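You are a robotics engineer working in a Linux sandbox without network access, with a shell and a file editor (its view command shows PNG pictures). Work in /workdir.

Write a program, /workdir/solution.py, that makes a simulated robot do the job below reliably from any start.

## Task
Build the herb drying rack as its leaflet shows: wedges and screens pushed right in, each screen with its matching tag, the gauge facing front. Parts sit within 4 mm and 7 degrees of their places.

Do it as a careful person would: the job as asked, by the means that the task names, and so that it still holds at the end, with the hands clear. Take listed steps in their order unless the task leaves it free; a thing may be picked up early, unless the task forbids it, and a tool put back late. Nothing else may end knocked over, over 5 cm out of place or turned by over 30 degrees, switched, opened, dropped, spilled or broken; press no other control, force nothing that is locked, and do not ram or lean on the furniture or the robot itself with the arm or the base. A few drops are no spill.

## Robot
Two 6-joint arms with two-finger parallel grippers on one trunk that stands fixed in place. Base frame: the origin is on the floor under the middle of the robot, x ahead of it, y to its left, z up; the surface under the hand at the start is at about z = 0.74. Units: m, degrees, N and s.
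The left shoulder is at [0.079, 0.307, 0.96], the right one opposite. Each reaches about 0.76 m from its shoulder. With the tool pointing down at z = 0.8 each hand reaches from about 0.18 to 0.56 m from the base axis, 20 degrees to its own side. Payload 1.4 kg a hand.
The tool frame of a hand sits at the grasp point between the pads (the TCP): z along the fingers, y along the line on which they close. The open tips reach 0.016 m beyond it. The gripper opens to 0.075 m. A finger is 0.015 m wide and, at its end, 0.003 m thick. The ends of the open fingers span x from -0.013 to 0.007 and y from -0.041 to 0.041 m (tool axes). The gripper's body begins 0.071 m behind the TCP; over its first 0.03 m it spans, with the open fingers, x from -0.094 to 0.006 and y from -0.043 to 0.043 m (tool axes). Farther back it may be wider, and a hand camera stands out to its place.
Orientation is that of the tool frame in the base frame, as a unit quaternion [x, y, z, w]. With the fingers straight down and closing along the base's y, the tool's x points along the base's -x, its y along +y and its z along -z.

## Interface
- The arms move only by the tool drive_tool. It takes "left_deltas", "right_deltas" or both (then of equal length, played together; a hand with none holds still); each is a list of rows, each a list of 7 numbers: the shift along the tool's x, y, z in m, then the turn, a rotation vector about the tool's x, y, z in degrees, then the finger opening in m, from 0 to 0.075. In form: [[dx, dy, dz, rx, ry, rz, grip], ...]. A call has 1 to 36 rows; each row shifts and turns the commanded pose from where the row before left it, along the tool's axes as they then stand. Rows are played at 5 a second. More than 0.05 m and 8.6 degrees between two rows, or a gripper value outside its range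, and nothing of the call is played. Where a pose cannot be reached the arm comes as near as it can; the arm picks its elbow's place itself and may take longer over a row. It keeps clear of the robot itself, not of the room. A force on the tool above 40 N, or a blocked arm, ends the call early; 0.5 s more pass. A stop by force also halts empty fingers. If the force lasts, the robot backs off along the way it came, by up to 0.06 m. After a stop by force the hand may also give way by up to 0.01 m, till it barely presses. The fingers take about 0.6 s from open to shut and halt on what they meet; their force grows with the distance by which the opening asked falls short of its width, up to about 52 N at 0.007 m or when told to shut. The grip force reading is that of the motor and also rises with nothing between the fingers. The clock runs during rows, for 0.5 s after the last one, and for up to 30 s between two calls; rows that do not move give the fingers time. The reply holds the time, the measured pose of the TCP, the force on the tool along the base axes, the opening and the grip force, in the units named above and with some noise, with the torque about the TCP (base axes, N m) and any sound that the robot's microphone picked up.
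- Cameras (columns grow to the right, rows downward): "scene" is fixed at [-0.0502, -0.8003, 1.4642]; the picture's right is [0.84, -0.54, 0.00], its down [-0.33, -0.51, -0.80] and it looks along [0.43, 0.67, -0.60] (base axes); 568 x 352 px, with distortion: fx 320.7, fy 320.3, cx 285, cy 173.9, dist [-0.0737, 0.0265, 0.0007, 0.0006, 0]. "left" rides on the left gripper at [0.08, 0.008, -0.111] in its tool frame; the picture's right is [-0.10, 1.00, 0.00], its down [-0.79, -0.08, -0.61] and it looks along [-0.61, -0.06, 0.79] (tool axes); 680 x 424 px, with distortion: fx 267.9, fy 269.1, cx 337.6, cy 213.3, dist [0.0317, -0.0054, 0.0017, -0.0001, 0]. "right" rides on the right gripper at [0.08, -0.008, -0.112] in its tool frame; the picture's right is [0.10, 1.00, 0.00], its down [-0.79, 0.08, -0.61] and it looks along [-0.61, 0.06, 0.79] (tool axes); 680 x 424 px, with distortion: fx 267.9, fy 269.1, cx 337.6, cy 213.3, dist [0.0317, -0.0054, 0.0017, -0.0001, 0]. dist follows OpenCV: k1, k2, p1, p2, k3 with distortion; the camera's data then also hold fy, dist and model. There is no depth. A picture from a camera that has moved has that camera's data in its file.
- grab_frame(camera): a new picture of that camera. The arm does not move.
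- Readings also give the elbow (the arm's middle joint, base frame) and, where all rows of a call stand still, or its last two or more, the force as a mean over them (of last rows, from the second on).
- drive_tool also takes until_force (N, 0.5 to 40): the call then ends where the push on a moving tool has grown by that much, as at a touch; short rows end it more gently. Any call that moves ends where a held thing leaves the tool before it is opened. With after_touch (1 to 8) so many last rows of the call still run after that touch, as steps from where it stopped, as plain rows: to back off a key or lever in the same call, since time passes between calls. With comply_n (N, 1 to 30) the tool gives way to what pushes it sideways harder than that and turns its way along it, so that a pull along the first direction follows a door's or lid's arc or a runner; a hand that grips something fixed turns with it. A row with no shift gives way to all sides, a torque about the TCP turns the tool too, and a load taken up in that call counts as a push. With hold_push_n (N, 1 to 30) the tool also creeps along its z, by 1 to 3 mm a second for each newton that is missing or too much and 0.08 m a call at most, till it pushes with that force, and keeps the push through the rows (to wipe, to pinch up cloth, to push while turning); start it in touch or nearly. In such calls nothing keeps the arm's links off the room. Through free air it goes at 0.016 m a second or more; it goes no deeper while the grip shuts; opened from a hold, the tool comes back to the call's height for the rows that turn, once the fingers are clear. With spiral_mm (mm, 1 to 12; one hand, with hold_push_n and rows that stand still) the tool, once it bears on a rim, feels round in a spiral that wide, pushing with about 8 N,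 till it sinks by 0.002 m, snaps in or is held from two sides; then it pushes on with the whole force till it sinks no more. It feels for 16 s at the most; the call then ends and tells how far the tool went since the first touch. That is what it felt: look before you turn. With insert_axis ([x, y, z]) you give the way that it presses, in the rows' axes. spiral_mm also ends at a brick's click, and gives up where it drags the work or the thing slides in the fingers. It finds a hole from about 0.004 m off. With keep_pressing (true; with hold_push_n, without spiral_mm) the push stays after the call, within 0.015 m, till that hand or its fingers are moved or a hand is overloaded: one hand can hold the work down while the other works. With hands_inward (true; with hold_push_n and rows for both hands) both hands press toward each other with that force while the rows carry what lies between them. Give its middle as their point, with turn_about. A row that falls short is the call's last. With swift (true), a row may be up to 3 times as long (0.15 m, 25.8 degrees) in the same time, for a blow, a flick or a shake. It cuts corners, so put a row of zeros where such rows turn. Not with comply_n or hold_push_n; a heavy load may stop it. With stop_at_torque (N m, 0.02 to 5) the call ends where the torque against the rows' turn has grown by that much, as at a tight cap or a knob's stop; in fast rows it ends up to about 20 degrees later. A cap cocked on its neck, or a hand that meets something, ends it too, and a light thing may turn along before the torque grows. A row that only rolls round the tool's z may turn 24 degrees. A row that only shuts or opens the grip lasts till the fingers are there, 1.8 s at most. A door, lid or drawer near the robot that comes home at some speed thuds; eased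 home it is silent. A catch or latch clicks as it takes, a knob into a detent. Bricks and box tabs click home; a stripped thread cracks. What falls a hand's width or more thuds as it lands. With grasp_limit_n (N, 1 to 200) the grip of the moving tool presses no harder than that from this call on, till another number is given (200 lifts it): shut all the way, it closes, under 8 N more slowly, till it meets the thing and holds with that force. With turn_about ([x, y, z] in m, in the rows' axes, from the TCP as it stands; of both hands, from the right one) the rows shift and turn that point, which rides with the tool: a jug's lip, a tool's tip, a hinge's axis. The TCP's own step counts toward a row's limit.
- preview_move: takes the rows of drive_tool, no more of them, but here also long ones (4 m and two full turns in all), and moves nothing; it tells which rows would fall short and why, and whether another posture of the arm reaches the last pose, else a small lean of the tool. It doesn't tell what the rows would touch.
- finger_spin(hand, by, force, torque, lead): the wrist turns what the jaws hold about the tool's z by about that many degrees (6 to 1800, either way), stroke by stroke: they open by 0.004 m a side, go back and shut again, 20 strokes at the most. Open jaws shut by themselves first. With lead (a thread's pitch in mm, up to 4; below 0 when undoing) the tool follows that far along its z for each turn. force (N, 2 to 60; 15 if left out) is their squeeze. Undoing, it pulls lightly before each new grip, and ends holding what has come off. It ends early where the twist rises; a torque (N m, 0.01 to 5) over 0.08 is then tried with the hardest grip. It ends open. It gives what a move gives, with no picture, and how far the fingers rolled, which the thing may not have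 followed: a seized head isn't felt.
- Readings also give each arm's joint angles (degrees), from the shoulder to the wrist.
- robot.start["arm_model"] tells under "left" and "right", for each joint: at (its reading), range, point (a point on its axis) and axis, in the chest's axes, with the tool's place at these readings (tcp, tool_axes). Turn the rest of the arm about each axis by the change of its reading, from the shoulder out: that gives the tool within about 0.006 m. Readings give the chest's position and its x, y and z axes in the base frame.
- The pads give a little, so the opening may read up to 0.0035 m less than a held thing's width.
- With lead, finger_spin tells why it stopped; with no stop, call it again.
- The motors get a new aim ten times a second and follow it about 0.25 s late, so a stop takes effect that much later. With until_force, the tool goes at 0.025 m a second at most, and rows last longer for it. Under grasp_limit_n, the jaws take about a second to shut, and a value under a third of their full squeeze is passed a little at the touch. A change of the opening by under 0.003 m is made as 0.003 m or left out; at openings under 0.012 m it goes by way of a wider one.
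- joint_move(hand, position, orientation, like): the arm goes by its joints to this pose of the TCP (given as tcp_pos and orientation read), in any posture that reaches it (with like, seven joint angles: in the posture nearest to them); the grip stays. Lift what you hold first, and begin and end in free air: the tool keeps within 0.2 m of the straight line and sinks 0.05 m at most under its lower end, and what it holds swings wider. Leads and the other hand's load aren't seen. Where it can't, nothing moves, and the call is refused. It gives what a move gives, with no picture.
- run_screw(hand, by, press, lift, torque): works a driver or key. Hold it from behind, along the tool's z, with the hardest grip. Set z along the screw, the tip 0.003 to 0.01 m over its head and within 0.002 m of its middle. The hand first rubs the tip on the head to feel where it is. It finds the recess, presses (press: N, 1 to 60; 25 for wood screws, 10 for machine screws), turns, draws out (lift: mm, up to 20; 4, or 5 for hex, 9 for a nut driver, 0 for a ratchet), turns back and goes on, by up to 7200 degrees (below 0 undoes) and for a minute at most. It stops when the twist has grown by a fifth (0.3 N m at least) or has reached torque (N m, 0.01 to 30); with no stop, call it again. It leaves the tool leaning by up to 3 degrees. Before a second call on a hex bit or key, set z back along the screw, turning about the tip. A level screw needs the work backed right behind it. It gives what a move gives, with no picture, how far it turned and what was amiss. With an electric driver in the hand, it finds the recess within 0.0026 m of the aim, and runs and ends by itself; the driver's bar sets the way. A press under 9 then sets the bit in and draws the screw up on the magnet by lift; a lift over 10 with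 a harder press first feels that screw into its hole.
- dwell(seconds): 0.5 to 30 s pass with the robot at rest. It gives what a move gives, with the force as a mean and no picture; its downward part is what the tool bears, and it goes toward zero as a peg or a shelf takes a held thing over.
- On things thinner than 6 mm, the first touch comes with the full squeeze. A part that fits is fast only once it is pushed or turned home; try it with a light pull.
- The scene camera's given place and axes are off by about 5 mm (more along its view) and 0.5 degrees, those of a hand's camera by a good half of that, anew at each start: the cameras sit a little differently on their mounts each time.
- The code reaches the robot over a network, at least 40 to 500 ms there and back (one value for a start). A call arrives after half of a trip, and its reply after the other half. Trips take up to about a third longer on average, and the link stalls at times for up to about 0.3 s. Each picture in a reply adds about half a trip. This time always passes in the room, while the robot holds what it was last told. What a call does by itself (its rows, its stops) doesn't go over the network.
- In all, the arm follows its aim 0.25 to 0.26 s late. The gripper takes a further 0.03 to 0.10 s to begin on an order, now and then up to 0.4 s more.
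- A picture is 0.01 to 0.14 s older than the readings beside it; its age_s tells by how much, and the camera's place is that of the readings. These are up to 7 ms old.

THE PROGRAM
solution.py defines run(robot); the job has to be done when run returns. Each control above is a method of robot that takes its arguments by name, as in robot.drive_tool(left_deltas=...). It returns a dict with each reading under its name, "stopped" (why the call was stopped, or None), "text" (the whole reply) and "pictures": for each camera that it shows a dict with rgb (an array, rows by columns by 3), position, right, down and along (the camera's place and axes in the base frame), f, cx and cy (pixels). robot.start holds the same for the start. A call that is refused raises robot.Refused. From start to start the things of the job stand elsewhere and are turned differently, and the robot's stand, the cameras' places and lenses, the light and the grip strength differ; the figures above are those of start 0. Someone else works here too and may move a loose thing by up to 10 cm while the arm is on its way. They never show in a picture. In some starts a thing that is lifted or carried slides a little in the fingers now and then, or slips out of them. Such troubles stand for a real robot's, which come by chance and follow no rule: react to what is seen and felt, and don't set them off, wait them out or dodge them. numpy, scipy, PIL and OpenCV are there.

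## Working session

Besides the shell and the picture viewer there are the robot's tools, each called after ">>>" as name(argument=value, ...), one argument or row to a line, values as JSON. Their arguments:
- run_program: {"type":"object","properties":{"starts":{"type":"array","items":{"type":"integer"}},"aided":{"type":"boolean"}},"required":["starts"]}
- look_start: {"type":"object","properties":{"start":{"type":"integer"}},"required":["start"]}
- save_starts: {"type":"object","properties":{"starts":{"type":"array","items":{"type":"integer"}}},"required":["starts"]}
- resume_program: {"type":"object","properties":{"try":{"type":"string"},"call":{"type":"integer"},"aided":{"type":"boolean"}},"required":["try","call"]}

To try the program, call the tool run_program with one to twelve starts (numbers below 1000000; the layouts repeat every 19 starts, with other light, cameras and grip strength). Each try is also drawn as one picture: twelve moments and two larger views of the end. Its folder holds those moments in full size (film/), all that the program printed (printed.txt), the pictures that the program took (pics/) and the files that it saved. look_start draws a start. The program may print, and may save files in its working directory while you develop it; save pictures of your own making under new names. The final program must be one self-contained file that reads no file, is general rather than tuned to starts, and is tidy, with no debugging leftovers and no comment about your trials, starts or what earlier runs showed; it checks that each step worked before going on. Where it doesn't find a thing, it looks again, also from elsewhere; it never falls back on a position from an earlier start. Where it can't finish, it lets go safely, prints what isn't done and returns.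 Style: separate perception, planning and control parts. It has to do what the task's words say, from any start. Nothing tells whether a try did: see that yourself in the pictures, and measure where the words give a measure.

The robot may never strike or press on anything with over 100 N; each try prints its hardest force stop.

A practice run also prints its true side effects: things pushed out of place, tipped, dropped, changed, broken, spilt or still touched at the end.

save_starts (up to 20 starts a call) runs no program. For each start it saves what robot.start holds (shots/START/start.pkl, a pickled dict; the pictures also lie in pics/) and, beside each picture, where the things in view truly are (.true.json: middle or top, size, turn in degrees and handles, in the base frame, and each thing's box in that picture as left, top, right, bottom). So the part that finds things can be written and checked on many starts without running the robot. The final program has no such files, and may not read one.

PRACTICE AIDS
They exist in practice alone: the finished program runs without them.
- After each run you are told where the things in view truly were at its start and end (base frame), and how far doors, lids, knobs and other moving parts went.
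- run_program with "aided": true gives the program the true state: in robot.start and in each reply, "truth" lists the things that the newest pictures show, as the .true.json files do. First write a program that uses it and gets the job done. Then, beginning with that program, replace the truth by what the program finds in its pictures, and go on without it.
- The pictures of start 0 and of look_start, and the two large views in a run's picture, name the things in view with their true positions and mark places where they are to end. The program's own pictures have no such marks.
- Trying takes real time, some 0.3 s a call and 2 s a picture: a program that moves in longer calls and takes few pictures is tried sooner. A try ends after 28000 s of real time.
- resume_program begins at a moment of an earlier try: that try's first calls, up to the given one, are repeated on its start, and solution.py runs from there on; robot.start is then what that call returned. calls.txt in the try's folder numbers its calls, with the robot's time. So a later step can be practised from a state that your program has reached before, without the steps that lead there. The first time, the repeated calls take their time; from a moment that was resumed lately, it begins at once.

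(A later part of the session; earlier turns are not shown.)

```bash
cd /workdir; cat src/74_handle* src/78_build*
```

```text
# ==================================================================================================
# Task: taking, carrying and fitting parts
# ==================================================================================================

FINGERTIPS = np.array([[0, 0, 10]]) * MM
NUDGED = spread((1.2, 1.2, 0.2), (0.2, 0.2, 1.5))
SET_DOWN = spread((2.5, 2.5, 0.2), (0.2, 0.2, 2))
SHAKEN = spread(0.2, 0.15)
SEEKING_FORCE, SEATING_FORCE = 0.8, 3.0     # newtons
SQUEEZES = (5, 8, 11, 15, 19, 24, 30, 38, NO_FORCE_LIMIT)
ENTERED = 3 * MM                            # a part that is this far past the mouth has found its way in
AT_THE_END = 1.5 * MM
OFF_COURSE = 4.5 * MM


def grip_spread(part):
    return LIGHT_GRIP if part.shape.small else FRESH_GRIP


class Handler:
    """Moves single parts."""

    def __init__(self, scout):
        self.scout, self.rig, self.world = scout, scout.rig, scout.world

    def reach(self, part, transfer):
        """Brings the open fingers round a part."""
        arm, rig, opening = transfer.arm, self.rig, transfer.grip.width + SPARE_OPENING
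        postures, in_part = arm.joints_for(transfer.source.tool_poses(transfer.grip)), invert(part.pose) @ transfer.source.pose
        rig.set_fingers(arm, min(rig.orders[arm].opening, opening))
        rig.travel(arm, postures[0], postures)
        rig.set_fingers(arm, opening)
        self.world.estimate.loosen(part, SHAKEN if part.parent else NUDGED, make_pose(part.centre))
        if not self.scout.sees(arm, part) and part.parent is None:
            self.world.lose(part)
            raise Setback(f"the {part.name} isn't where it was")
        tool = part.pose @ in_part @ transfer.grip.tool
        rig.settle(arm, tool @ make_pose(-0.8 * transfer.grip.approach * Z), FINGERTIPS, 1.8 * MM, tool[:3, 2])
        rig.settle(arm, tool, FINGERTIPS, 1 * MM)

    def grasp(self, part, transfer):
        arm, grip = transfer.arm, transfer.grip
        self.reach(part, transfer)
        self.rig.shut_fingers(arm)
        if not self.holds(arm, grip):
            raise Setback(f"the fingers did not close on the {part.name}")
        error = pose_twist(invert(arm.pose @ PAD) @ part.pose @ grip.tool @ PAD) * (1, 0, 1, 0, 1, 0)
        self.world.estimate.reset(part, arm, PAD @ twist_pose(error) @ invert(grip.tool @ PAD), grip_spread(part), arm.pose @ PAD)
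        part.grip = grip

    def take(self, part, transfer):
        self.grasp(part, transfer)
        self.rig.settle(transfer.arm, shifted(transfer.arm.pose, transfer.source.out), FINGERTIPS, 4 * MM)
        self.check_grip(part)

    @staticmethod
    def holds(arm, grip):
        return max(grip.width - 4 * MM, grip.width / 3) < arm.opening < grip.width + 2 * MM

    def check_grip(self, part):
        """Measures how a part sits in the fingers, in which it may have slid; returns whether that was plain to see."""
        if not self.holds(part.parent, part.grip):
            raise Setback(f"the {part.name} is no longer in the hand")
        self.world.estimate.loosen(part, 0.5 * grip_spread(part), part.parent.pose @ PAD)
        return any(self.scout.sees(part.parent, part, TELLING_EXTENT) for _ in range(2))

    def check_way(self, part, station):
        if not workable(self.world, part, station):
            raise Setback(f"the {part.name} has shifted in the fingers")

    def carry(self, part, station):
        """Brings a held part to the free end of a station; returns the postures to be taken there."""
        self.check_way(part, station)
        postures = part.parent.joints_for(station.tool_poses(present_grip(part)[0]))
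        self.rig.travel(part.parent, postures[-1], postures)
        return postures

    def observe(self, course, postures):
        """Has both hands' cameras look at a part's tips and at what they go into."""
        world, part, eyes = self.world, course.part, []
        seen = self.check_grip(part)
        other, tips = world.other_arm(part.parent), transform(part.pose, course.tips)
        for holder in course.holders:
            world.estimate.loosen(holder, SHAKEN, holder.pose)
        world.touch_rack()
        while len(eyes) < 3:
            world.doubt_grip(part, seen and len(eyes) <= part.shape.small)
            question = np.vstack([point_rows(tips) @ world.estimate.relative_jacobian(part, holder) for holder in course.holders])
            worth = measuring_worth(world, {part, *course.holders, world.base}, question)
            self.scout.take_view({other: Space(world, other, other_joints=postures)}, tips.mean(0), (0.13, 0.22), worth, shunned=eyes)
            if self.scout.sees(other, part):
                return
            eyes.append(other.camera.pose[:3, 3])
        if not seen:
            raise Setback(f"the {part.name} isn't seen in the hand")

    def remaining(self, course):
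        """How far a part still has to go; where it may have moved its seat, that takes a look."""
        if course.yielding:
            self.world.touch_rack()
            self.scout.look(self.world.other_arm(course.part.parent))
            if course.astray() > OFF_COURSE and course.part.seat is None:
                self.back_out(course)
                raise Setback(f"the {course.part.name} has missed its seat")
        return course.remaining()

    def seek(self, course, aside):
        """Tries to get a part's tips into the mouth of its seat, aiming a little aside."""
        arm, rig, push = course.part.parent, self.rig, course.push(SEEKING_FORCE)
        aside = aside - (aside @ course.way) * course.way
        for distance, tolerance in ((HOVER, 2 * MM), (2.5 * MM, 0.8 * MM)):
            rig.settle(arm, shifted(course.tool(course.mouth + distance), aside), course.held_tips(), tolerance, course.way)
        for radius in (0, 2.5 * MM, 5 * MM):
            inside = shifted(course.tool(course.mouth - ENTERED), aside + course.give() * course.way)
            if radius:
                rig.stir(arm, inside, push, radius)
            else:
                rig.glide(arm, inside, push, step=1.5 * MM, rows=6)
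            if self.remaining(course) < course.mouth - ENTERED:
                return True
        return False

    def back_out(self, course):
        """Draws a part straight back to where it is clear of its seat."""
        arm, distance = course.part.parent, course.remaining()
        out = (course.pose(course.mouth + HOVER) - course.pose(distance))[:3, 3]
        self.rig.settle(arm, shifted(arm.pose, out), course.held_tips(), 3 * MM)

    def enter(self, course, postures):
        part = course.part
        for doubt in np.array([0, 0.5, 1]) * MM:
            self.observe(course, postures)
            self.check_way(part, course.station)
            if self.seek(course, self.world.rng.normal(0, doubt, 3)):
                return
            self.back_out(course)
        raise Setback(f"the {part.name} does not go in")

    def advance(self, course):
        """Takes a part that has entered as near to the end of its course as it will go."""
        arm, rig, force = course.part.parent, self.rig, SEEKING_FORCE
        while force < SEATING_FORCE + 3 and course.remaining() > AT_THE_END:
            before, push = course.remaining(), course.push(min(force, SEATING_FORCE))
            distance = max(before - 25 * MM, 0.0)
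            rig.glide(arm, course.tool(distance), push, step=3 * MM, rows=3)
            if self.remaining(course) > distance + max(AT_THE_END, (before - distance) / 2):
                force += 1
                rig.stir(arm, course.tool(max(course.remaining() - 5 * MM, 0.0)), push, 3 * MM)
        if not course.short:
            rig.glide(arm, course.tool(0.0), course.push(SEATING_FORCE), rows=4)

    def withdraw(self, arm, opening, distance):
        self.rig.set_fingers(arm, opening)
        self.rig.glide(arm, arm.pose @ make_pose(-distance * Z))
        self.world.touch_rack()

    def leave_in_seat(self, course):
        part, arm, short = course.part, course.part.parent, course.short + course.remaining()
        self.rig.relax(arm)
        assume_seated(self.world, part, course.seat, max(short, 0.0), 1 * MM)
        self.withdraw(arm, arm.opening + SPARE_OPENING, part.grip.approach)
        self.scout.look(arm)

    def insert(self, part, station):
        postures = self.carry(part, station)
        course = Course(self.world, part, station)
        self.enter(course, postures)
        self.advance(course)
        if course.remaining() > course.mouth / 3:
            self.back_out(course)
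            raise Setback(f"the {part.name} is stuck on its way in")
        self.leave_in_seat(course)

    def set_down(self, part, station):
        arm, rig = part.parent, self.rig
        self.carry(part, station)
        self.check_grip(part)
        corners = transform(part.value, part.shape.corners)
        rig.settle(arm, shifted(station.pose, 3 * MM * Z) @ invert(part.value), corners, 1 * MM)
        rig.glide(arm, station.pose @ invert(part.value), (corners.mean(0), -SEEKING_FORCE * Z), rows=4)
        rig.relax(arm)
        self.world.estimate.reset(part, None, shifted(station.pose, (part.pose - station.pose)[:3, 3] * (1, 1, 0)), SET_DOWN)
        self.withdraw(arm, arm.opening + SPARE_OPENING, part.grip.approach)
        if not self.scout.sees(arm, part):
            self.world.lose(part)

    def hand_over(self, part, onward):
        giver, approach = part.parent, part.grip.approach
        self.carry(part, onward.source)
        self.check_grip(part)
        self.grasp(part, replace(onward, source=replace(onward.source, pose=part.pose)))
        self.rig.relax(giver)
        self.withdraw(giver, giver.opening + SPARE_OPENING, approach)
        self.check_grip(part)

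    def move(self, part, transfer):
        """Makes a transfer, and those after it, till the part is let go."""
        if not part.held:
            self.take(part, transfer)
        while transfer.target.in_air:
            transfer = transfer.onward
            self.hand_over(part, transfer)
        (self.insert if transfer.target.seat else self.set_down)(part, transfer.target)

    def push_home(self, part, transfer):
        self.grasp(part, transfer)
        self.scout.look(transfer.arm)
        course = Course(self.world, part, transfer.target)
        self.rig.glide(transfer.arm, course.tool(max(course.remaining(), 0.0)), rows=3)
        self.advance(course)
        self.leave_in_seat(course)

    def squeeze_home(self, part, transfer):
        """Closes the fingers on a wedge's head and the tenon that it goes through, and keeps the rack
        upright by them.  The force rises slowly, as a sudden one tips the wedge and jams it."""
        arm, rig = transfer.arm, self.rig
        self.reach(part, transfer)
        for force in SQUEEZES:
            rig.shut_fingers(arm, force)
            short = max(arm.opening - WEDGED_WIDTH, 0.0)
            assume_seated(self.world, part, part.seat, short, 1 * MM + short / 4)
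            upright = transfer.target.pose @ make_pose(-short / 2 * part.kind.way) @ transfer.grip.tool
            rig.glide(arm, upright, (FINGERTIPS[0], -SEEKING_FORCE * Z))
        rig.shut_fingers(arm, SQUEEZES[1])
        rig.settle(arm, upright, FINGERTIPS, 1 * MM)
        rig.relax(arm)
        self.withdraw(arm, transfer.grip.width, transfer.grip.approach)


# ==================================================================================================
# Task: the steps of the leaflet
# ==================================================================================================

MOST_MOVES = 30             # for one step, counting looks and moves that fail
MOST_ROUNDS = 4
MOST_VAIN_SEARCHES = 5
NEAR_ENOUGH, STRAIGHT_ENOUGH = 2.5 * MM, 5.2 * DEG
LENIENCIES = (1, 1.15, 1.3)     # for a part that has not yet, once, or more often been put right


class Builder:
    """Goes through the steps, checks each, and deals with setbacks."""

    def __init__(self, rig):
        self.rig, self.world, self.scout = rig, rig.world, Scout(rig)
        self.handler = Handler(self.scout)
        self.attempts, self.troubled = 0, False

    def found_in_seat(self, part, seat):
        world, last_pose, lost_at, part.seat = self.world, part.pose, part.lost_at, seat
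        short = misfit(world, part)[0]
        assume_seated(world, part, seat, short * (part.kind.slides and 0 < short < part.kind.depth), 5 * MM)
        part.known = True
        if not self.scout.inspect(part, 3):
            world.estimate.reset(part, None, last_pose, LYING_ASKEW)
            world.lose(part)
            part.lost_at = lost_at
        return part.known

    def locate(self, part, seat):
        """Finds a part that has gone missing.  If that was at its seat, or if it isn't elsewhere, it may be in its seat."""
        home = place_of(seat_pose(self.world, seat), part.shape.centre)
        at_seat = part.lost_at is not None and (seat.vain_searches or length(part.lost_at - home) < part.kind.depth + 2 * HOVER)
        if not (at_seat and self.found_in_seat(part, seat)) and not self.scout.search(part):
            seat.vain_searches += 1
            raise Setback(f"the {part.name} was not found")

    def choose(self, seat):
        """The part to use for a seat and its next transfer, or None for the transfer."""
        loose = [part for part in self.world.parts if part.kind is seat.kind and part.seat is None]
        plans = [(part, plan_transfer(self.world, part, seat)) for part in loose]
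        return min(plans, key=lambda plan: plan[1].cost if plan[1] else np.inf)

    def attempt(self, seat, action, part, transfer):
        if transfer is None:
            if part.parent is None:
                self.world.lose(part)
            raise Setback(f"no way was found to handle the {part.name}")
        self.attempts += 1
        try:
            action(part, transfer)
        except Setback:
            seat.failed_grips += (transfer.grip,)
            for holder in seat.holders:
                holder.done = False
            raise

    def fault(self, part):
        """How badly a part is taken to sit, as a share of what is allowed.  Once the frames are joined,
        their leaning is judged, and put right, at the wedges."""
        short, distance, angle = misfit(self.world, part)
        if part.kind.clamp:
            distance = max(distance, length(sway_at(self.world, part.seat)))
        elif self.world.held_by(part):
            distance = abs(short)
        return max(distance / NEAR_ENOUGH, angle / STRAIGHT_ENOUGH) / LENIENCIES[min(part.seat.corrections, 2)]

    def sits_right(self, part):
        """Looks at a part in its seat with an open mind about how far it is in, and from a second side if it seems a little off."""
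        world = self.world
        world.doubt_seating(part, 2 * MM)
        if not self.scout.inspect(part):
            world.lose(part)
            raise Setback(f"the {part.name} isn't seen in its seat")
        if 1 <= self.fault(part) < 2:
            self.scout.inspect(part, 1, [arm.camera.pose[:3, 3] for arm in world.arms])
        return self.fault(part) < 1

    def put_right(self, part):
        askew = misfit(self.world, part)[2] >= STRAIGHT_ENOUGH * LENIENCIES[1]
        transfer = plan_push(self.world, part) if askew or not part.kind.clamp else None
        if transfer is None and part.kind.clamp:
            self.attempt(part.seat, self.handler.squeeze_home, part, plan_squeeze(self.world, part))
        else:
            self.attempt(part.seat, self.handler.push_home, part, transfer)
        part.seat.corrections += 1

    def set_aside(self, part):
        station = plan_setting_aside(self.world, part)
        if station is None:
            raise Setback(f"there is no place for the {part.name}")
        self.handler.set_down(part, station)

    def go_on_with(self, part):
        """Makes a new attempt with a part that is still in the hand, if what is to hold it is still in place."""
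        seat = next(seat for seat in self.world.seats if seat.kind is part.kind and seat.part is None)
        if all(holder.part for holder in seat.holders):
            for holder in seat.holders:
                holder.done = self.sits_right(holder.part)
            self.attempt(seat, self.handler.move, part, plan_transfer(self.world, part, seat))
        else:
            self.set_aside(part)

    def next_move(self):
        """Does whatever comes next for a part that is held, or else for the first step that isn't done."""
        seat = next(seat for seat in self.world.seats if not seat.done)
        part, missing = seat.part, [part for part in self.world.parts if part.kind is seat.kind and not part.known]
        held = [part for part in self.world.parts if part.held]
        if held:
            self.go_on_with(held[0])
        elif part is None and missing:
            self.locate(missing[0], seat)
        elif part is None:
            self.attempt(seat, self.handler.move, *self.choose(seat))
        elif self.sits_right(part):
            seat.done = True
            for holder in seat.holders:
                holder.done = not holder.kind.slides or self.fault(holder.part) < 1
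        else:
            self.put_right(part)

    def recover(self):
        """After a setback, finds out what the hands still hold, and opens those that hold nothing to go on with."""
        world, rig = self.world, self.rig
        rig.pause()
        for arm in world.arms:
            part = world.load_of(arm)
            if part is not None and part.seat is not None:
                assume_seated(world, part, part.seat, max(misfit(world, part)[0], 0.0), 2 * MM)
            elif part is not None and not self.handler.holds(arm, part.grip):
                world.lose(part)
            if world.load_of(arm) is None and rig.orders[arm].opening == 0:
                rig.relax(arm)
                rig.set_fingers(arm, arm.opening + SPARE_OPENING + 2 * MM)
        for arm in world.arms:
            if world.load_of(arm) is None:
                rig.park(arm)

    def persist(self, action, finished, most_moves=MOST_MOVES):
        """Repeats an action, whatever its setbacks, till something is finished; returns whether it is."""
        for _ in range(most_moves):
            if finished():
                break
            try:
                if self.troubled:
                    self.recover()
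                action()
                self.troubled = False
            except Setback as setback:
                print(f"Setback: {setback}")
                self.troubled = True
        return finished()

    def go_through_steps(self):
        """Sees to the steps in their order, going back to any that comes into doubt; returns whether all are done."""
        seats = self.world.seats
        for seat in seats:
            seat.done = False
        for steps in (seats[:count + 1] for count in range(len(seats))):
            self.persist(self.next_move, lambda: all(seat.done for seat in steps)
                         or any(seat.vain_searches >= MOST_VAIN_SEARCHES for seat in steps))
            if not all(seat.done for seat in steps):
                return False
        return True

    def build(self):
        """Builds the rack, and then goes over it till a whole round finds nothing to put right."""
        if self.persist(self.scout.survey, lambda: not self.world.searching, 4):
            for _ in range(MOST_ROUNDS):
                attempts = self.attempts
                if not self.go_through_steps() or self.attempts == attempts:
                    break

    def clear_hand(self, arm):
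        part = self.world.load_of(arm)
        if part is not None:
            self.set_aside(part)
        self.rig.park(arm)

    def clear_hands(self):
        """Puts down what is still held, and raises the hands away from the work."""
        waiting = list(self.world.arms)

        def clear_next():
            waiting.reverse()
            self.clear_hand(waiting[-1])
            waiting.pop()

        return self.persist(clear_next, lambda: not waiting, 8)


def run(robot):
    builder = Builder(Rig(robot, World(robot.start)))
    builder.build()
    undone = [seat.name for seat in builder.world.seats if not seat.done] + ["clearing the hands"] * (not builder.clear_hands())
    print("Not done, or not seen to be right: " + ", ".join(undone) if undone else "The rack is built.")
```

```bash
cd /workdir; cat src/60_control* src/70_scout*; cat dev/hooks.py dev/traces.py dev/run_steps.py
```

```text
# ==================================================================================================
# Control.  The joints act like springs between their commands and their angles, so a load is carried
# and a push is made by commanding the joints ahead of where they are meant to be.
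# ==================================================================================================

JOINT_STIFFNESS = np.array([80, 80, 80, 10, 10, 10])        # newton metres for each radian
LARGEST_TRIM = 11 * MM, 3 * DEG
TRIM_GAINS = (0.8, 0.55, 0.45, 0.4, 0.4, 0.4, 0.4, 0.4)
LARGEST_TRAIL = 20 * MM
NO_FORCE_LIMIT = 200
ROWS_PER_CALL = 36
FASTEST_ROW = 35 * MM
FASTEST_LOADED_ROW = 20 * MM
LARGEST_ROW_TURN = 7 * DEG


class Setback(Exception):
    """A step did not go as planned; it may be tried again."""


def commanded_pose(arm, joints):
    """The pose, in the robot's frame, that is read at these joint angles."""
    return ARM_ROOTS[arm.side] @ tool_pose(joints)


def pushing_lead(arm, joints, point, force):
    """How far commands must be ahead for a point in the tool's axes to push with a force in the board's."""
    links, force = link_poses(joints), force @ arm.parent.pose[:3, :3]
    moment = np.cross(place_of(links[..., 6, :, :], point), force)
    twists = joint_twists(links)
    return (twists[..., :3] @ force + (twists[..., 3:] @ moment[..., None])[..., 0]) / JOINT_STIFFNESS


def limited(trim, joints):
    """A trim of the commands, scaled down if it would move the tool too far."""
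    return trim / max(1, *np.divide(gap_between(tool_pose(joints), tool_pose(joints + trim)), LARGEST_TRIM))


def paced(poses, gaps, fastest):
    """The indices that thin closely spaced poses to rows, which are the shorter the less clearance there is."""
    shifts, angles = gap_between(poses[:-1], poses[1:])
    travelled = np.cumsum(shifts + 0.1 * angles)
    near = np.array([gaps[max(0, i - 8):i + 10].min() for i in range(len(shifts))])
    steps = np.clip(np.minimum(0.8 * near, 6 * MM + 0.6 * np.minimum(travelled, travelled[-1] - travelled)), 4 * MM, fastest)
    indices, filled = [], 0.0
    for index, share in enumerate(np.maximum((shifts + 0.1 * angles) / steps, angles / LARGEST_ROW_TURN)):
        if filled + share > 1 and filled > 0:
            indices.append(index)
            filled = 0.0
        filled += share
    return [*indices, len(poses) - 1]


class Orders:
    """What an arm was last told: the joint angles that it is meant to have, by how much its commands
    are ahead of them, the share of that which makes up for friction, and the opening.  After a stop,
    or after many small rows, the commanded pose is in doubt till it has been set anew."""

    def __init__(self, joints):
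        self.opening, self.in_doubt = FULL_OPENING, False
        self.restart(joints)

    def restart(self, joints):
        self.aim, self.lead, self.trim = joints, np.zeros(6), np.zeros(6)


class Rig:
    """The robot's controls, kept in step with the estimate."""

    def __init__(self, robot, world):
        self.robot, self.world = robot, world
        self.orders = {arm: Orders(arm.joints) for arm in world.arms}
        self.angles = {arm: robot.start[arm.side + "_joint angles"] for arm in world.arms}

    def _take(self, reply):
        for arm in self.world.arms:
            if arm.side + "_tcp_pos" in reply:
                self.world.estimate.arm_moved(arm, read_joints(reply, arm.side))
                arm.opening, self.angles[arm] = max(reply[arm.side + "_grip_width"], 0.0), reply[arm.side + "_joint angles"]

    def drive(self, arm, aims, leads, still=0, **options):
        """Plays rows of joint angles and leads, followed by some rows that stand still."""
        orders = self.orders[arm]
        poses = [commanded_pose(arm, orders.aim + orders.lead)]
        for pose in commanded_pose(arm, aims + leads):
            shift, angle = gap_between(poses[-1], pose)
            count = 1 + int(max(shift / FASTEST_ROW, angle / LARGEST_ROW_TURN) / 1.15)
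            poses.extend(blend(poses[-1], pose, np.arange(1, count + 1) / count))
        poses = np.array(poses + poses[-1:] * still)
        twists = pose_twist(invert(poses[:-1]) @ poses[1:]) / (1, 1, 1, DEG, DEG, DEG)
        rows = [[*twist, orders.opening] for twist in twists.round(6).tolist()]
        for first in range(0, len(rows), ROWS_PER_CALL):
            try:
                reply = self.robot.drive_tool(**{arm.side + "_deltas": rows[first:first + ROWS_PER_CALL]}, **options)
            except self.robot.Refused as refusal:
                reply = {"stopped": f"refused, {refusal}"}
            self._take(reply)
            trouble = reply["stopped"] or ("out of reach" in reply["text"] and "out of reach")
            if trouble:
                for each in self.world.arms:
                    self.orders[each].restart(each.joints)
                    self.orders[each].in_doubt = True
                raise Setback(f"the {arm.side} arm was stopped: {trouble}")
        orders.aim, orders.lead = aims[-1], leads[-1]

    def renew_command(self, arm):
        orders = self.orders[arm]
        pose, orders.in_doubt = commanded_pose(arm, orders.aim + orders.lead), False
        with suppress(self.robot.Refused):
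            self._take(self.robot.joint_move(hand=arm.side, position=pose[:3, 3].tolist(), like=list(map(float, self.angles[arm])),
                                             orientation=Rotation.from_matrix(pose[:3, :3]).as_quat().tolist()))

    def pause(self):
        self._take(self.robot.dwell(seconds=1.0))

    def set_fingers(self, arm, opening):
        orders, opening = self.orders[arm], float(np.clip(opening, 0, FULL_OPENING))
        if abs(opening - orders.opening) > 0.5 * MM:
            orders.opening = opening
            self.drive(arm, orders.aim[None], orders.lead[None], 2)

    def shut_fingers(self, arm, force=NO_FORCE_LIMIT):
        orders = self.orders[arm]
        orders.opening = 0.0
        self.drive(arm, orders.aim[None], orders.lead[None], 4, grasp_limit_n=force)

    def carrying_lead(self, arm, joints):
        part = self.world.load_of(arm)
        if part is None:
            return np.zeros_like(joints)
        return pushing_lead(arm, joints, place_of(part.value, part.shape.mass_centre), part.kind.weight * Z)

    def follow(self, arm, tools, push=None, still=0):
        """Takes the tool through true poses, one for each row.  A push, given as a point in the tool's
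        axes and a force, builds up on the way."""
        orders, aims = self.orders[arm], arm.joints_for(tools)
        if joint_room(aims).min() < min(joint_room(orders.aim), 0) - 2 * DEG:
            raise Setback(f"the {arm.side} arm can't reach that far")
        lead = orders.trim + self.carrying_lead(arm, aims[-1]) + (pushing_lead(arm, aims[-1], *push) if push else 0)
        self.drive(arm, aims, np.linspace(orders.lead, lead, len(aims) + 1)[1:], still)

    def glide(self, arm, tool, push=None, step=4 * MM, rows=1, still=0):
        """Moves the tool straight to a true pose, in at least some number of rows."""
        start = arm.links_at(self.orders[arm].aim)[6]
        shift, angle = gap_between(start, tool)
        count = max(rows, 1 + int(max(shift / step, angle / (LARGEST_ROW_TURN / 2))))
        self.follow(arm, blend(start, tool, np.arange(1, count + 1) / count), push, still)

    def settle(self, arm, tool, points, tolerance, free_way=0 * Z):
        """Goes to a pose, and trims the commands till points that ride with the tool are near their
        places.  Along a free way they need be only a third as near."""
        orders = self.orders[arm]
        self.glide(arm, tool)
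        for gain in TRIM_GAINS:
            errors = transform(arm.pose, points) - transform(tool, points)
            if length(errors - 2 / 3 * np.outer(errors @ free_way, free_way)).max() < tolerance:
                return
            orders.trim = limited(orders.trim + gain * (orders.aim - arm.joints), orders.aim)
            self.glide(arm, tool)
        if length(transform(arm.pose, points) - transform(tool, points)).max() > tolerance + 5 * MM:
            raise Setback(f"the {arm.side} hand doesn't get to its place")

    def stir(self, arm, tool, push, radius):
        """Keeps up a push while the tool circles across it, ever wider and then back to the middle."""
        radii = radius * np.interp(np.arange(36), (0, 29, 35), (0.2, 1, 0))
        angles = np.arange(36) * 40 * DEG + self.world.rng.uniform(0, 2 * np.pi)
        offsets = np.column_stack([np.cos(angles), np.sin(angles), 0 * angles]) @ aligning(Z, unit(push[1])).T
        self.follow(arm, shifted(tool, radii[:, None] * offsets), push)

    def relax(self, arm):
        """Takes the commands back to where the joints are, so that the hand stays put when it lets go."""
        orders = self.orders[arm]
        orders.trim, orders.in_doubt = np.zeros(6), True
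        self.drive(arm, np.linspace(orders.aim, arm.joints, 4)[1:], np.linspace(orders.lead, orders.trim, 4)[1:])

    def try_travel(self, arm, goal):
        """Goes to a posture if there is a free way to it as things stand."""
        path, orders = plan_path(self.world, arm, goal, arm.opening), self.orders[arm]
        if path is not None:
            if orders.in_doubt:
                self.renew_command(arm)
            fastest = FASTEST_LOADED_ROW if self.world.load_of(arm) else FASTEST_ROW
            aims = path[0][paced(tool_pose(path[0]), path[1], fastest)]
            orders.trim = np.zeros(6)
            self.drive(arm, aims, self.carrying_lead(arm, aims), 1)
            if gap_between(tool_pose(arm.joints), tool_pose(goal))[0] > LARGEST_TRAIL:
                orders.restart(arm.joints)
                orders.in_doubt = True
                raise Setback(f"the {arm.side} arm has not arrived")
        return path is not None

    def try_park(self, arm, postures=NO_POSTURES):
        postures = np.vstack([postures, self.world.other_arm(arm).joints])
        return any(self.try_travel(arm, goal) for goal in parking_postures(self.world, arm, postures)[:3])

    def park(self, arm, postures=NO_POSTURES):
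        """Takes an arm out of the way of some postures of the other one, which goes first if it has this one shut in."""
        if not (self.try_park(arm, postures) or (self.try_park(self.world.other_arm(arm)) and self.try_park(arm, postures))):
            raise Setback(f"the {arm.side} arm can't make way")

    def rise(self, arm):
        if arm.pose[2, 3] < 100 * MM:
            self.park(arm, NO_POSTURES)

    def travel(self, arm, goal, later=()):
        """Goes to a posture.  The other arm, if it holds nothing, makes way for it and for postures to
        be taken later."""
        postures, other = np.vstack([goal, *later]), self.world.other_arm(arm)
        idle = self.world.load_of(other) is None
        if (idle and Space(self.world, arm).apart(postures) < TRAVEL_CLEARANCE) or not self.try_travel(arm, goal):
            if idle:
                self.park(other, postures)
            if not self.try_travel(arm, goal):
                raise Setback(f"there is no free way for the {arm.side} arm")

    def picture(self, arm):
        return self.world.picture(arm, self.robot.grab_frame(camera=arm.side)["pictures"][arm.side]["rgb"])


# ==================================================================================================
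# Task: looking round
# ==================================================================================================

# Poses for the first pictures, in the robot's frame: y of the left and of the right hand, and pitch.
LOOKOUTS = ((0.14, -0.2, 12), (0.05, -0.28, 20), (0.22, -0.1, 11), (0.1, -0.24, 28))
SCAN_HEIGHT = 110 * MM
CLOSE_HEIGHT = 80 * MM


class Scout:
    """Moves the hand cameras to find things and to measure them."""

    def __init__(self, rig):
        self.rig, self.world = rig, rig.world

    def look(self, arm):
        picture = self.rig.picture(arm)
        self.world.fuse(picture)
        return picture

    def sees(self, arm, part, least_extent=0, least_score=LIKELY_THERE):
        picture = self.look(arm)
        return picture.matched and picture.fits[part].score > least_score and picture.fits[part].extent > least_extent

    def take_view(self, spaces, foci, distances, worth, lowest=0.0, shunned=()):
        """Moves a camera to the best view that can be reached, and returns its arm."""
        for _ in range(3):
            for arm, joints in ranked_views(self.world, spaces, foci, distances, worth, lowest, shunned)[:3]:
                if self.rig.try_travel(arm, joints):
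                    return arm
            distances, shunned = (distances[0], 1.3 * distances[1]), shunned[1:]
        raise Setback("there is no place to look from")

    def both_spaces(self):
        return {arm: Space(self.world, arm) for arm in self.world.arms if self.world.load_of(arm) is None}

    def find_board(self):
        """Looks at the board from high up, till both cameras agree with one place for it."""
        world, first_belief = self.world, self.world.estimate.belief()
        for *sideways, pitch in LOOKOUTS:
            world.estimate.restore(first_belief)
            goals = [solve_joints(invert(ARM_ROOTS[arm.side]) @ aimed_tool((0.3, y, 1.05), 0.0, pitch * DEG))
                     for arm, y in zip(world.arms, sideways)]
            for arm, goal in [*zip(world.arms, goals)] * 2:
                if length(goal - arm.joints) > 3 * DEG:
                    self.rig.try_travel(arm, goal)
            pictures = [self.look(arm) for arm in world.arms]
            if all(p.matched and p.fits[world.board].edges > 0.5 and p.fits[world.base].edges > 0.4 for p in pictures):
                return pictures
        raise Setback("the work board was not found")

    def scan(self, near=None, reach=0.15):
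        """Pictures that together show the work area, or the reach around a point, from above."""
        world = self.world
        grid = area_grid(20 * MM)
        points = np.column_stack([grid, Ground(world, None, 0.0 if near is None else near[2]).under(grid) + 5 * MM])
        needs = np.where(near_board(world, grid), 1.0, 0.3) if near is None else np.maximum(1 - length(grid - near[:2]) / reach, 0)
        whole, pictures = needs.sum(), []
        while len(pictures) < 2 or (len(pictures) < 9 and needs.sum() > 0.25 * whole):
            foci = points[world.rng.choice(len(points), 200, p=needs ** 2 / (needs ** 2).sum())]
            arm = self.take_view(self.both_spaces(), foci, (0.26, 0.36), covering_worth(points, needs), SCAN_HEIGHT)
            pictures.append(self.look(arm))
            needs = needs * (1 - 0.8 * sharpness(Sight(world, arm), arm.camera.pose, points))
        return [picture for picture in pictures if picture.matched]

    def view_of(self, part, shunned=(), arms=None):
        """Moves a camera to where it can best measure a part that lies somewhere; returns its arm."""
        world = self.world
< truncated lines 289-327 >
....world.searching = False

    def inspect(self, part, most_views=4, shunned=()):
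        """Measures how a part lies in its seat; returns whether it was seen there.  That takes the less
        evidence the more often it has been sought in vain elsewhere."""
        world, eyes, holders = self.world, list(shunned), self.world.holders_of(part.seat)
        for _ in range(most_views):
            rows = point_rows(transform(part.pose, box_corners(part.shape.bounds)))
            worth = measuring_worth(world, {part, *holders, world.base}, rows @ world.estimate.relative_jacobian(part, holders[0]))
            arm = self.take_view(self.both_spaces(), part.centre, np.array([0.14, 0.2]) + part.shape.radius / 2, worth, shunned=eyes)
            if self.sees(arm, part, least_score=LIKELY_THERE - 0.05 * part.seat.vain_searches):
                return True
            eyes.append(arm.camera.pose[:3, 3])
        return False

    def survey(self):
        """Finds the board and as many of the parts as show up."""
        world = self.world
        pictures = self.find_board()
        for name, poses in HOLDER_POSES.items():
            parts = [part for part in world.parts if part.name == name]
            for part, pose in zip(parts, poses) if len(parts) == len(poses) else ():
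                world.estimate.reset(part, None, pose, IN_HOLDER)
                part.known = True
        pictures += self.scan()
        for _ in range(3):
            missing = [part for part in world.parts if not part.known]
            missing.sort(key=lambda part: -np.prod(np.ptp(part.shape.corners, axis=0)))
            if all([self.find(part, pictures) for part in missing]):
                break
            pictures = self.scan()
        world.searching = False


# ---- dev hooks ----
import resource as _resource, time as _time, pickle as _pickle, os as _os, sys as _sys, traceback as _tb, functools as _ft
np.set_printoptions(precision=1,suppress=True,linewidth=220)
class _D: depth=0; n=0; calls=0; t0=_time.process_time(); truth={}; robot=None; world=None; prof={}; save=True; raw=[]; out=_sys.stdout
def _log(*a): print('%5.0f c%-4d'%(_time.process_time()-_D.t0,_D.calls)+' '*_D.depth,*a,flush=True,file=_D.out)
def _short(v):
    if isinstance(v,Body): return v.name
    if isinstance(v,Arm): return v.side
    if isinstance(v,Seat): return '['+v.name+']'
    if isinstance(v,np.ndarray) and v.shape==(4,4): return _ps(v)
    if isinstance(v,(bool,np.bool_,str,type(None),int)): return str(v)
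    if isinstance(v,float): return '%.4f'%v
    return '.'
def _ps(T):
    e=Rotation.from_matrix(T[:3,:3]).as_euler('ZYX',degrees=True); return '(%.1f %.1f %.1f|%.1f %.1f %.1f)'%(*(T[:3,3]/MM),*e)
def _trace(owner,*names,quiet=False):
    for name in names:
        f=getattr(owner,name) if owner else globals()[name]
        def g(*a,_f=f,_n=name,**k):
            if not quiet: _log(_n,' '.join(s for s in map(_short,[*a,*k.values()]) if s!='.')); _D.depth+=1
            t=_time.process_time()
            for x in a:
                if isinstance(x,Part): _D.part=x
            try:
                r=_f(*a,**k)
                if not quiet and _short(r) not in('.','None'): _log('->',_short(r))
                return r
            except Setback as e:
                if not getattr(e,'told',0): _log('!! Setback',e); e.told=1
                raise
            finally:
                if not quiet: _D.depth-=1
                p=_D.prof.setdefault(_n,[0,0]); p[0]+=1; p[1]+=_time.process_time()-t
        setattr(owner,name,g) if owner else globals().__setitem__(name,g)
def _overlay(world,pic,name,sc=1.5):
    im=(255*np.clip(pic.light,0,1)**(0.75/2.2)).astype(np.uint8)[:,:,::-1]
    im=cv2.resize(im,None,fx=sc,fy=sc,interpolation=cv2.INTER_CUBIC); sight=Sight(world,pic.arm)
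    for b in world.bodies:
        if b.known:
            e=sight.visible(pic.pose,b,b.shape.edges); uv=pic.lens.pixels(transform(invert(pic.pose)@b.pose,e.points))
            f=pic.fits.get(b); col=(255,255,0) if f is None or f.score>=GOOD_FIT else (0,0,255)
            for p in (uv+.5)*sc-.5: cv2.circle(im,(int(round(p[0]*8)),int(round(p[1]*8))),5,col,-1,cv2.LINE_AA,3)
    im=np.ascontiguousarray(im[::-1,::-1]); cv2.putText(im,name,(5,18),0,0.6,(0,255,255),2); cv2.imwrite('o_'+name+'.jpg',im,[1,88])
_fuse=World.fuse
def _fuse2(self,pic,bodies=None):
    before=_snapshot(_D.rig) if _D.save and hasattr(_D,'rig') else None
    hv={b:b.value for b in self.bodies if isinstance(b.parent,Arm)}; _fuse(self,pic); r=pic.matched; _D.n+=1
    if before and (KEEP_ALL or not r or any(np.abs(pose_twist(invert(PAD)@b.value@invert(v)@PAD)/(MM,MM,MM,DEG,DEG,DEG)).max()>3 for b,v in hv.items()) or any(isinstance(b.parent,Arm) and b.parent is pic.arm and f.edges<0.5 for b,f in pic.fits.items())):
        before.update(rgb=_D.reply['pictures'][pic.arm.side]['rgb'],side=pic.arm.side,start=None); _pickle.dump(before,open('bad_%03d.pkl'%_D.n,'wb'))
    _log('pic',_D.n,pic.arm.side,'OK' if r else 'UNMATCHED','%.2f'%Fit.joined(pic.fits.values()).edges,' '.join('%s %.2f/%.1f/%d'%(b.name[:3]+b.name.split()[-1][0],f.edges,f.colour,f.extent) for b,f in pic.fits.items() if f.extent>(0 if b.held or b is getattr(_D,'part',None) else 100 if f.score<GOOD_FIT else 9999)))
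    if self.parts[2].seat and abs(self.parts[2].pose[1,3]-getattr(_D,'lean',0))>1*MM: _D.lean=self.parts[2].pose[1,3]; _log('    LEAN %.1f'%(_D.lean/MM))
    for b,v in hv.items():
        d=pose_twist(invert(PAD)@b.value@invert(v)@PAD)/(MM,MM,MM,DEG,DEG,DEG)
        if np.abs(d).max()>1: _log('    in hand moved',d)
    if _D.save: _overlay(self,pic,'%03d'%_D.n); _errs(self)
    return r
World.fuse=_fuse2
_TN={'wedge':'wedge key','gauge':'humidity gauge'}
def _errs(w):
    ts=[t for t in getattr(_D,'reply',{}).get('truth') or [] if isinstance(t,dict)]
    for t in ts:
        if t['name']=='rack base': _D.base=np.array(t['centre'])
    p=getattr(_D,'part',None); out=[]
    if p is None or not hasattr(_D,'base'): return
    c=getattr(_D,'course',None)
    for b in [p]+([h for h in c.holders if h is not w.base] if c and c.part is p else []):
        cand=[(w.robot.pose[:3,:3]@(t['centre']-_D.base)+w.base.centre,t) for t in ts if t['name']==_TN.get(b.name,b.name)]
        if cand and b.known:
            q,t=min(cand,key=lambda c:length(c[0]-b.centre))
            if length(q-b.centre)>3*MM or b.held and abs(t['tilt']-np.arccos(min(abs(b.pose[2,2]),1))/DEG)>2.5: out.append('%s %s tilt %.0f/%d'%(b.name[:5],(b.centre-q)/MM,np.arccos(min(abs(b.pose[2,2]),1))/DEG,t['tilt']))
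    if out: _log('    ERR',*out)
_KEYS={'time','truth','stopped','chest position','chest axes'}|{s+'_'+k for s in SIDES for k in ('tcp_pos','orientation','force','moment','grip_width','finger_force','joint angles','elbow','mean force')}|{s+" joints allow a turn about the tool's z of" for s in SIDES}
class _Robot:
    def __init__(s,r): s.r=r; s.start=r.start; s.Refused=r.Refused
    def __getattr__(s,n):
        def f(**k):
            rep=getattr(s.r,n)(**k); _D.calls+=1
            for t in rep.get('truth') or []:
                if isinstance(t,dict):
                    for k in [k for k in _D.truth if k[0]==t['name'] and k[1]<_D.calls]: del _D.truth[k]
                    _D.truth.setdefault((t['name'],_D.calls),[]).append(t)
            m=_resource.getrusage(0).ru_maxrss//1024
            if m>getattr(_D,'mem',300)+60: _D.mem=m; _log('MEM',m)
            _D.reply=rep
            if rep.get('stopped'): _log('STOPPED',rep['stopped'])
            for l in rep['text'].split('\n') if n=='drive_tool' else ():
                if l.split(':')[0] not in _KEYS: _log('TEXT',l[:200])
            return rep
        return f
def _report(world):
    R=invert(world.robot.pose); _log('board',_ps(R))
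    for b in world.bodies[1:]:
        c=max([k[1] for k in _D.truth if k[0].split()[-1]==b.name.split()[-1] and k[0].split()[0] in b.name+' humidity' or k[0]=='wedge key'==b.name+' key'],default=None)
        ts=[t for k,v in _D.truth.items() if k[1]==c and (k[0]==b.name or b.name in k[0]) for t in v]
        p=place_of(R,b.centre); t=min(ts,key=lambda t:length(p-t['centre'])) if ts else None
        _log('  %-17s'%b.name,b.known,_ps(b.pose),'' if t is None else 'truth c%d d=%s yaw %.0f (est %.0f) tilt %s'%(c,(p-t['centre'])/MM,t['yaw'],Rotation.from_matrix((R@b.pose)[:3,:3]).as_euler('ZYX',degrees=True)[0]-90,t['tilt']))
def _profile(): _log({k:(v[0],round(v[1])) for k,v in _D.prof.items()})
def _snapshot(rig):
    w=rig.world; e=w.estimate
    return dict(values=e.values(),cov=e.covariance.copy(),calls=_D.calls,n=_D.n,parents=[e.frames.index(f.parent) if f.parent in e.frames else None for f in e.frames],
      known=[b.known for b in w.bodies],seats=[None if p.seat is None else w.seats.index(p.seat) for p in w.parts],
      arms=[(a.joints,a.heading_drift,a.opening,vars(rig.orders[a]),None) for a in w.arms],goal=getattr(_D,'goal',None),start=_D.start,grips=[None if p.grip is None else vars(p.grip) for p in w.parts])
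def _checkpoint(rig,name): _pickle.dump(_snapshot(rig),open('ck_%s_c%d.pkl'%(name.replace(' ','_'),_D.calls),'wb'))
def _restore(path,robot=None):
    d=_pickle.load(open(path,'rb')); _D.ck=d
    if d['start'] is None:
        import glob; d['start']=_pickle.load(open(_os.path.dirname(path)+'/start.pkl','rb'))
    _D.start=d['start']; w=World(d['start']); e=w.estimate
    for f,v,p in zip(e.frames,d['values'],d['parents']): f.value=v; f.parent=None if p is None else e.frames[p]
    w.searching=False; w.disturbed=True; e.covariance=d["cov"]; _D.calls=d['calls']; _D.n=d['n']
    for b,k in zip(w.bodies,d['known']): b.known=k
    for p,s in zip(w.parts,d['seats']):
        if s is not None: p.seat=w.seats[s]; w.seats[s].part=p; w.seats[s].done=True
    for p in w.parts:
        if p.name=='top bar' and p.pose[2,2]<0: p.value=p.value@shift_mm(z=8)@turn(X,np.pi)@shift_mm(z=-8)
    class R: start=d['start']
    rig=Rig(R,w); rig.robot=robot
    for a,(j,h,o,c,g) in zip(w.arms,d['arms']):
        a.joints,a.heading_drift,a.opening=j,h,o
        if g is None: vars(rig.orders[a]).update(c)
        else: rig.orders[a].restart(solve_joints(invert(ARM_ROOTS[a.side])@c)); rig.orders[a].opening=g
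    for p,g in zip(w.parts,d.get('grips',[])): p.grip=g and Grips(**g)
    return rig
def _begin(robot):
    _D.start={k:v for k,v in robot.start.items() if k!='truth'}; _D.t0=_time.process_time(); _D.out=open('log.txt','w'); return _Robot(robot)
def _keep_start(): _pickle.dump(_D.start,open('start.pkl','wb'))
KEEP_ALL=False
_trace(Scout,'find_board','scan','examine','find')
_trace(Rig,'park')
_trace(None,'lying_places','ranked_views','plan_path',quiet=True); _trace(World,'fuse','picture',quiet=True)
_trace(Handler,'take','observe','insert','hand_over','set_down','push_home','squeeze_home','seek','advance','back_out')
_trace(Scout,'search'); _trace(Builder,'recover','locate','sits_right','set_aside'); _trace(Builder,'next_move','choose',quiet=True)
def _ts(t): return None if t is None else '%s%d c%.2f %s > %s short %d'%(t.arm.side[0],t.grip.width/MM,t.cost,_ps(t.source.pose@t.grip.tool@turn(Y,np.pi)),_ps(t.target.pose@t.grip.tool@turn(Y,np.pi)),t.target.short/MM)
def _after(owner,name,note):
    f=getattr(owner,name) if owner else globals()[name]
    def g(*a,**k):
        r=f(*a,**k); note(r,*a,**k); return r
    setattr(owner,name,g) if owner else globals().__setitem__(name,g)
_after(None,'plan_transfer',lambda t,w,p,*a:_log('plan',p.name,_ts(t)))
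_after(None,'plan_push',lambda t,w,p,*a:_log('plan push',p.name,_ts(t)))
_after(None,'plan_squeeze',lambda t,w,p,*a:_log('plan squeeze',p.name,_ts(t)))
_after(Rig,'shut_fingers',lambda r,s,arm,*a:_log('  width %.1f force %.0f'%(arm.opening/MM,_D.reply[arm.side+'_finger_force'])))
_D.course=None
_after(Course,'__init__',lambda r,c,*a:setattr(_D,'course',c))
def _state(what):
    def f(r,rig,arm,*a,**k):
        c=_D.course; o=rig.orders[arm]; e=(tool_pose(arm.joints)-tool_pose(o.aim))[:3,3]/MM
        s='' if c is None or c.part.parent is not arm else 'rem %.1f/%.0f side %s'%(c.remaining()/MM,c.mouth/MM,(transform(c.part.pose,c.tips)-transform(c.pose(c.remaining()),c.tips)).ravel()/MM)
        if s or what.startswith('settle') or rig.world.load_of(arm): _log(' ',what,'err',e,'trim',o.trim/DEG,'f',_D.reply[arm.side+'_force'],s)
    return f
_after(Rig,'stir',_state('stir')); _after(Rig,'relax',_state('relax')); _after(Rig,'try_travel',_state('travel'))
_settle=Rig.settle; _D.settling=False
def _settle2(*a,**k):
    _D.settling=True
    try: _settle(*a,**k)
    except Setback:
        _state('settle FAILED')(None,*a); _overlay(a[0].world,a[0].picture(a[1]),'%03d_stuck'%_D.n); raise
    finally: _D.settling=False
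    _state('settle')(None,*a)
Rig.settle=_settle2
_after(Rig,'glide',lambda r,*a,**k:_D.settling or _state('glide')(r,*a))
_after(Builder,'sits_right',lambda r,b,p:_log('SEATED',p.seat.name,'off',_ps(invert(seat_pose(b.world,p.seat))@p.pose),'nominal',_ps(invert(b.world.base.pose@p.seat.nominal)@p.pose)))
_pp=plan_path
def plan_path(w,arm,goal,opening,*a):
    t=_time.process_time(); r=_pp(w,arm,goal,opening,*a); t=_time.process_time()-t
    if t>3 or r is None: _D.goal=(arm.side,goal); _log('path',arm.side,'%.0fs'%t,'NONE' if r is None else 'ok'); _checkpoint(_D.rig,'path%d'%_time.process_time())
    return r
_after(Rig,'__init__',lambda r,s,*a:setattr(_D,'rig',s))
_D.off={}
def _drift(r,rig,arm,*a,**k):
    o=rig.orders[arm]; e=(tool_pose(arm.joints)-tool_pose(o.aim))[:3,3]/MM
    if length(e)>9 and length(e-_D.off.get(arm.side,0))>9: _log('DRIFT',arm.side,e,'aim',o.aim/DEG,'is',arm.joints/DEG,_ps(commanded_pose(arm,o.aim))); _D.off[arm.side]=e; _checkpoint(rig,'drift')
_after(Rig,'try_travel',_drift)
class _Stop(Exception): pass
def run(robot):
    robot=_begin(robot)
    if CK: rig=_restore(CK,robot); world=rig.world
    else: world=World(robot.start); rig=Rig(robot,world)
    _keep_start(); b=Builder(rig); trusted={s for s in world.seats if s.done}; begun=set(trusted); nm=b.next_move; n0=len(begun)
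    def next_move():
        seat=next(s for s in world.seats if not s.done)
        if seat in trusted: trusted.remove(seat); seat.done=True; return
        if seat not in begun:
            if len(begun)-n0>=STEPS: raise _Stop()
            if not begun: _report(world)
            begun.add(seat); _log('==== STEP',seat.name); _checkpoint(rig,'%02d'%world.seats.index(seat))
        nm()
    b.next_move=next_move; gt=b.go_through_steps
    def go(): r=gt(); _log('==== ROUND',r); _checkpoint(rig,'round'); return r
    b.go_through_steps=go
    try:
        b.build(); undone=[s.name for s in world.seats if not s.done]; ok=b.clear_hands(); print('UNDONE' if undone else 'BUILT',undone[:1],ok); _log('==== END',undone[:1],ok)
    except _Stop: _checkpoint(rig,'stop')
    except Exception: _log(_tb.format_exc()[-1500:]); print("CRASH")
    import resource; _report(world); _log('MEM',resource.getrusage(resource.RUSAGE_SELF).ru_maxrss//1024); _profile()
```

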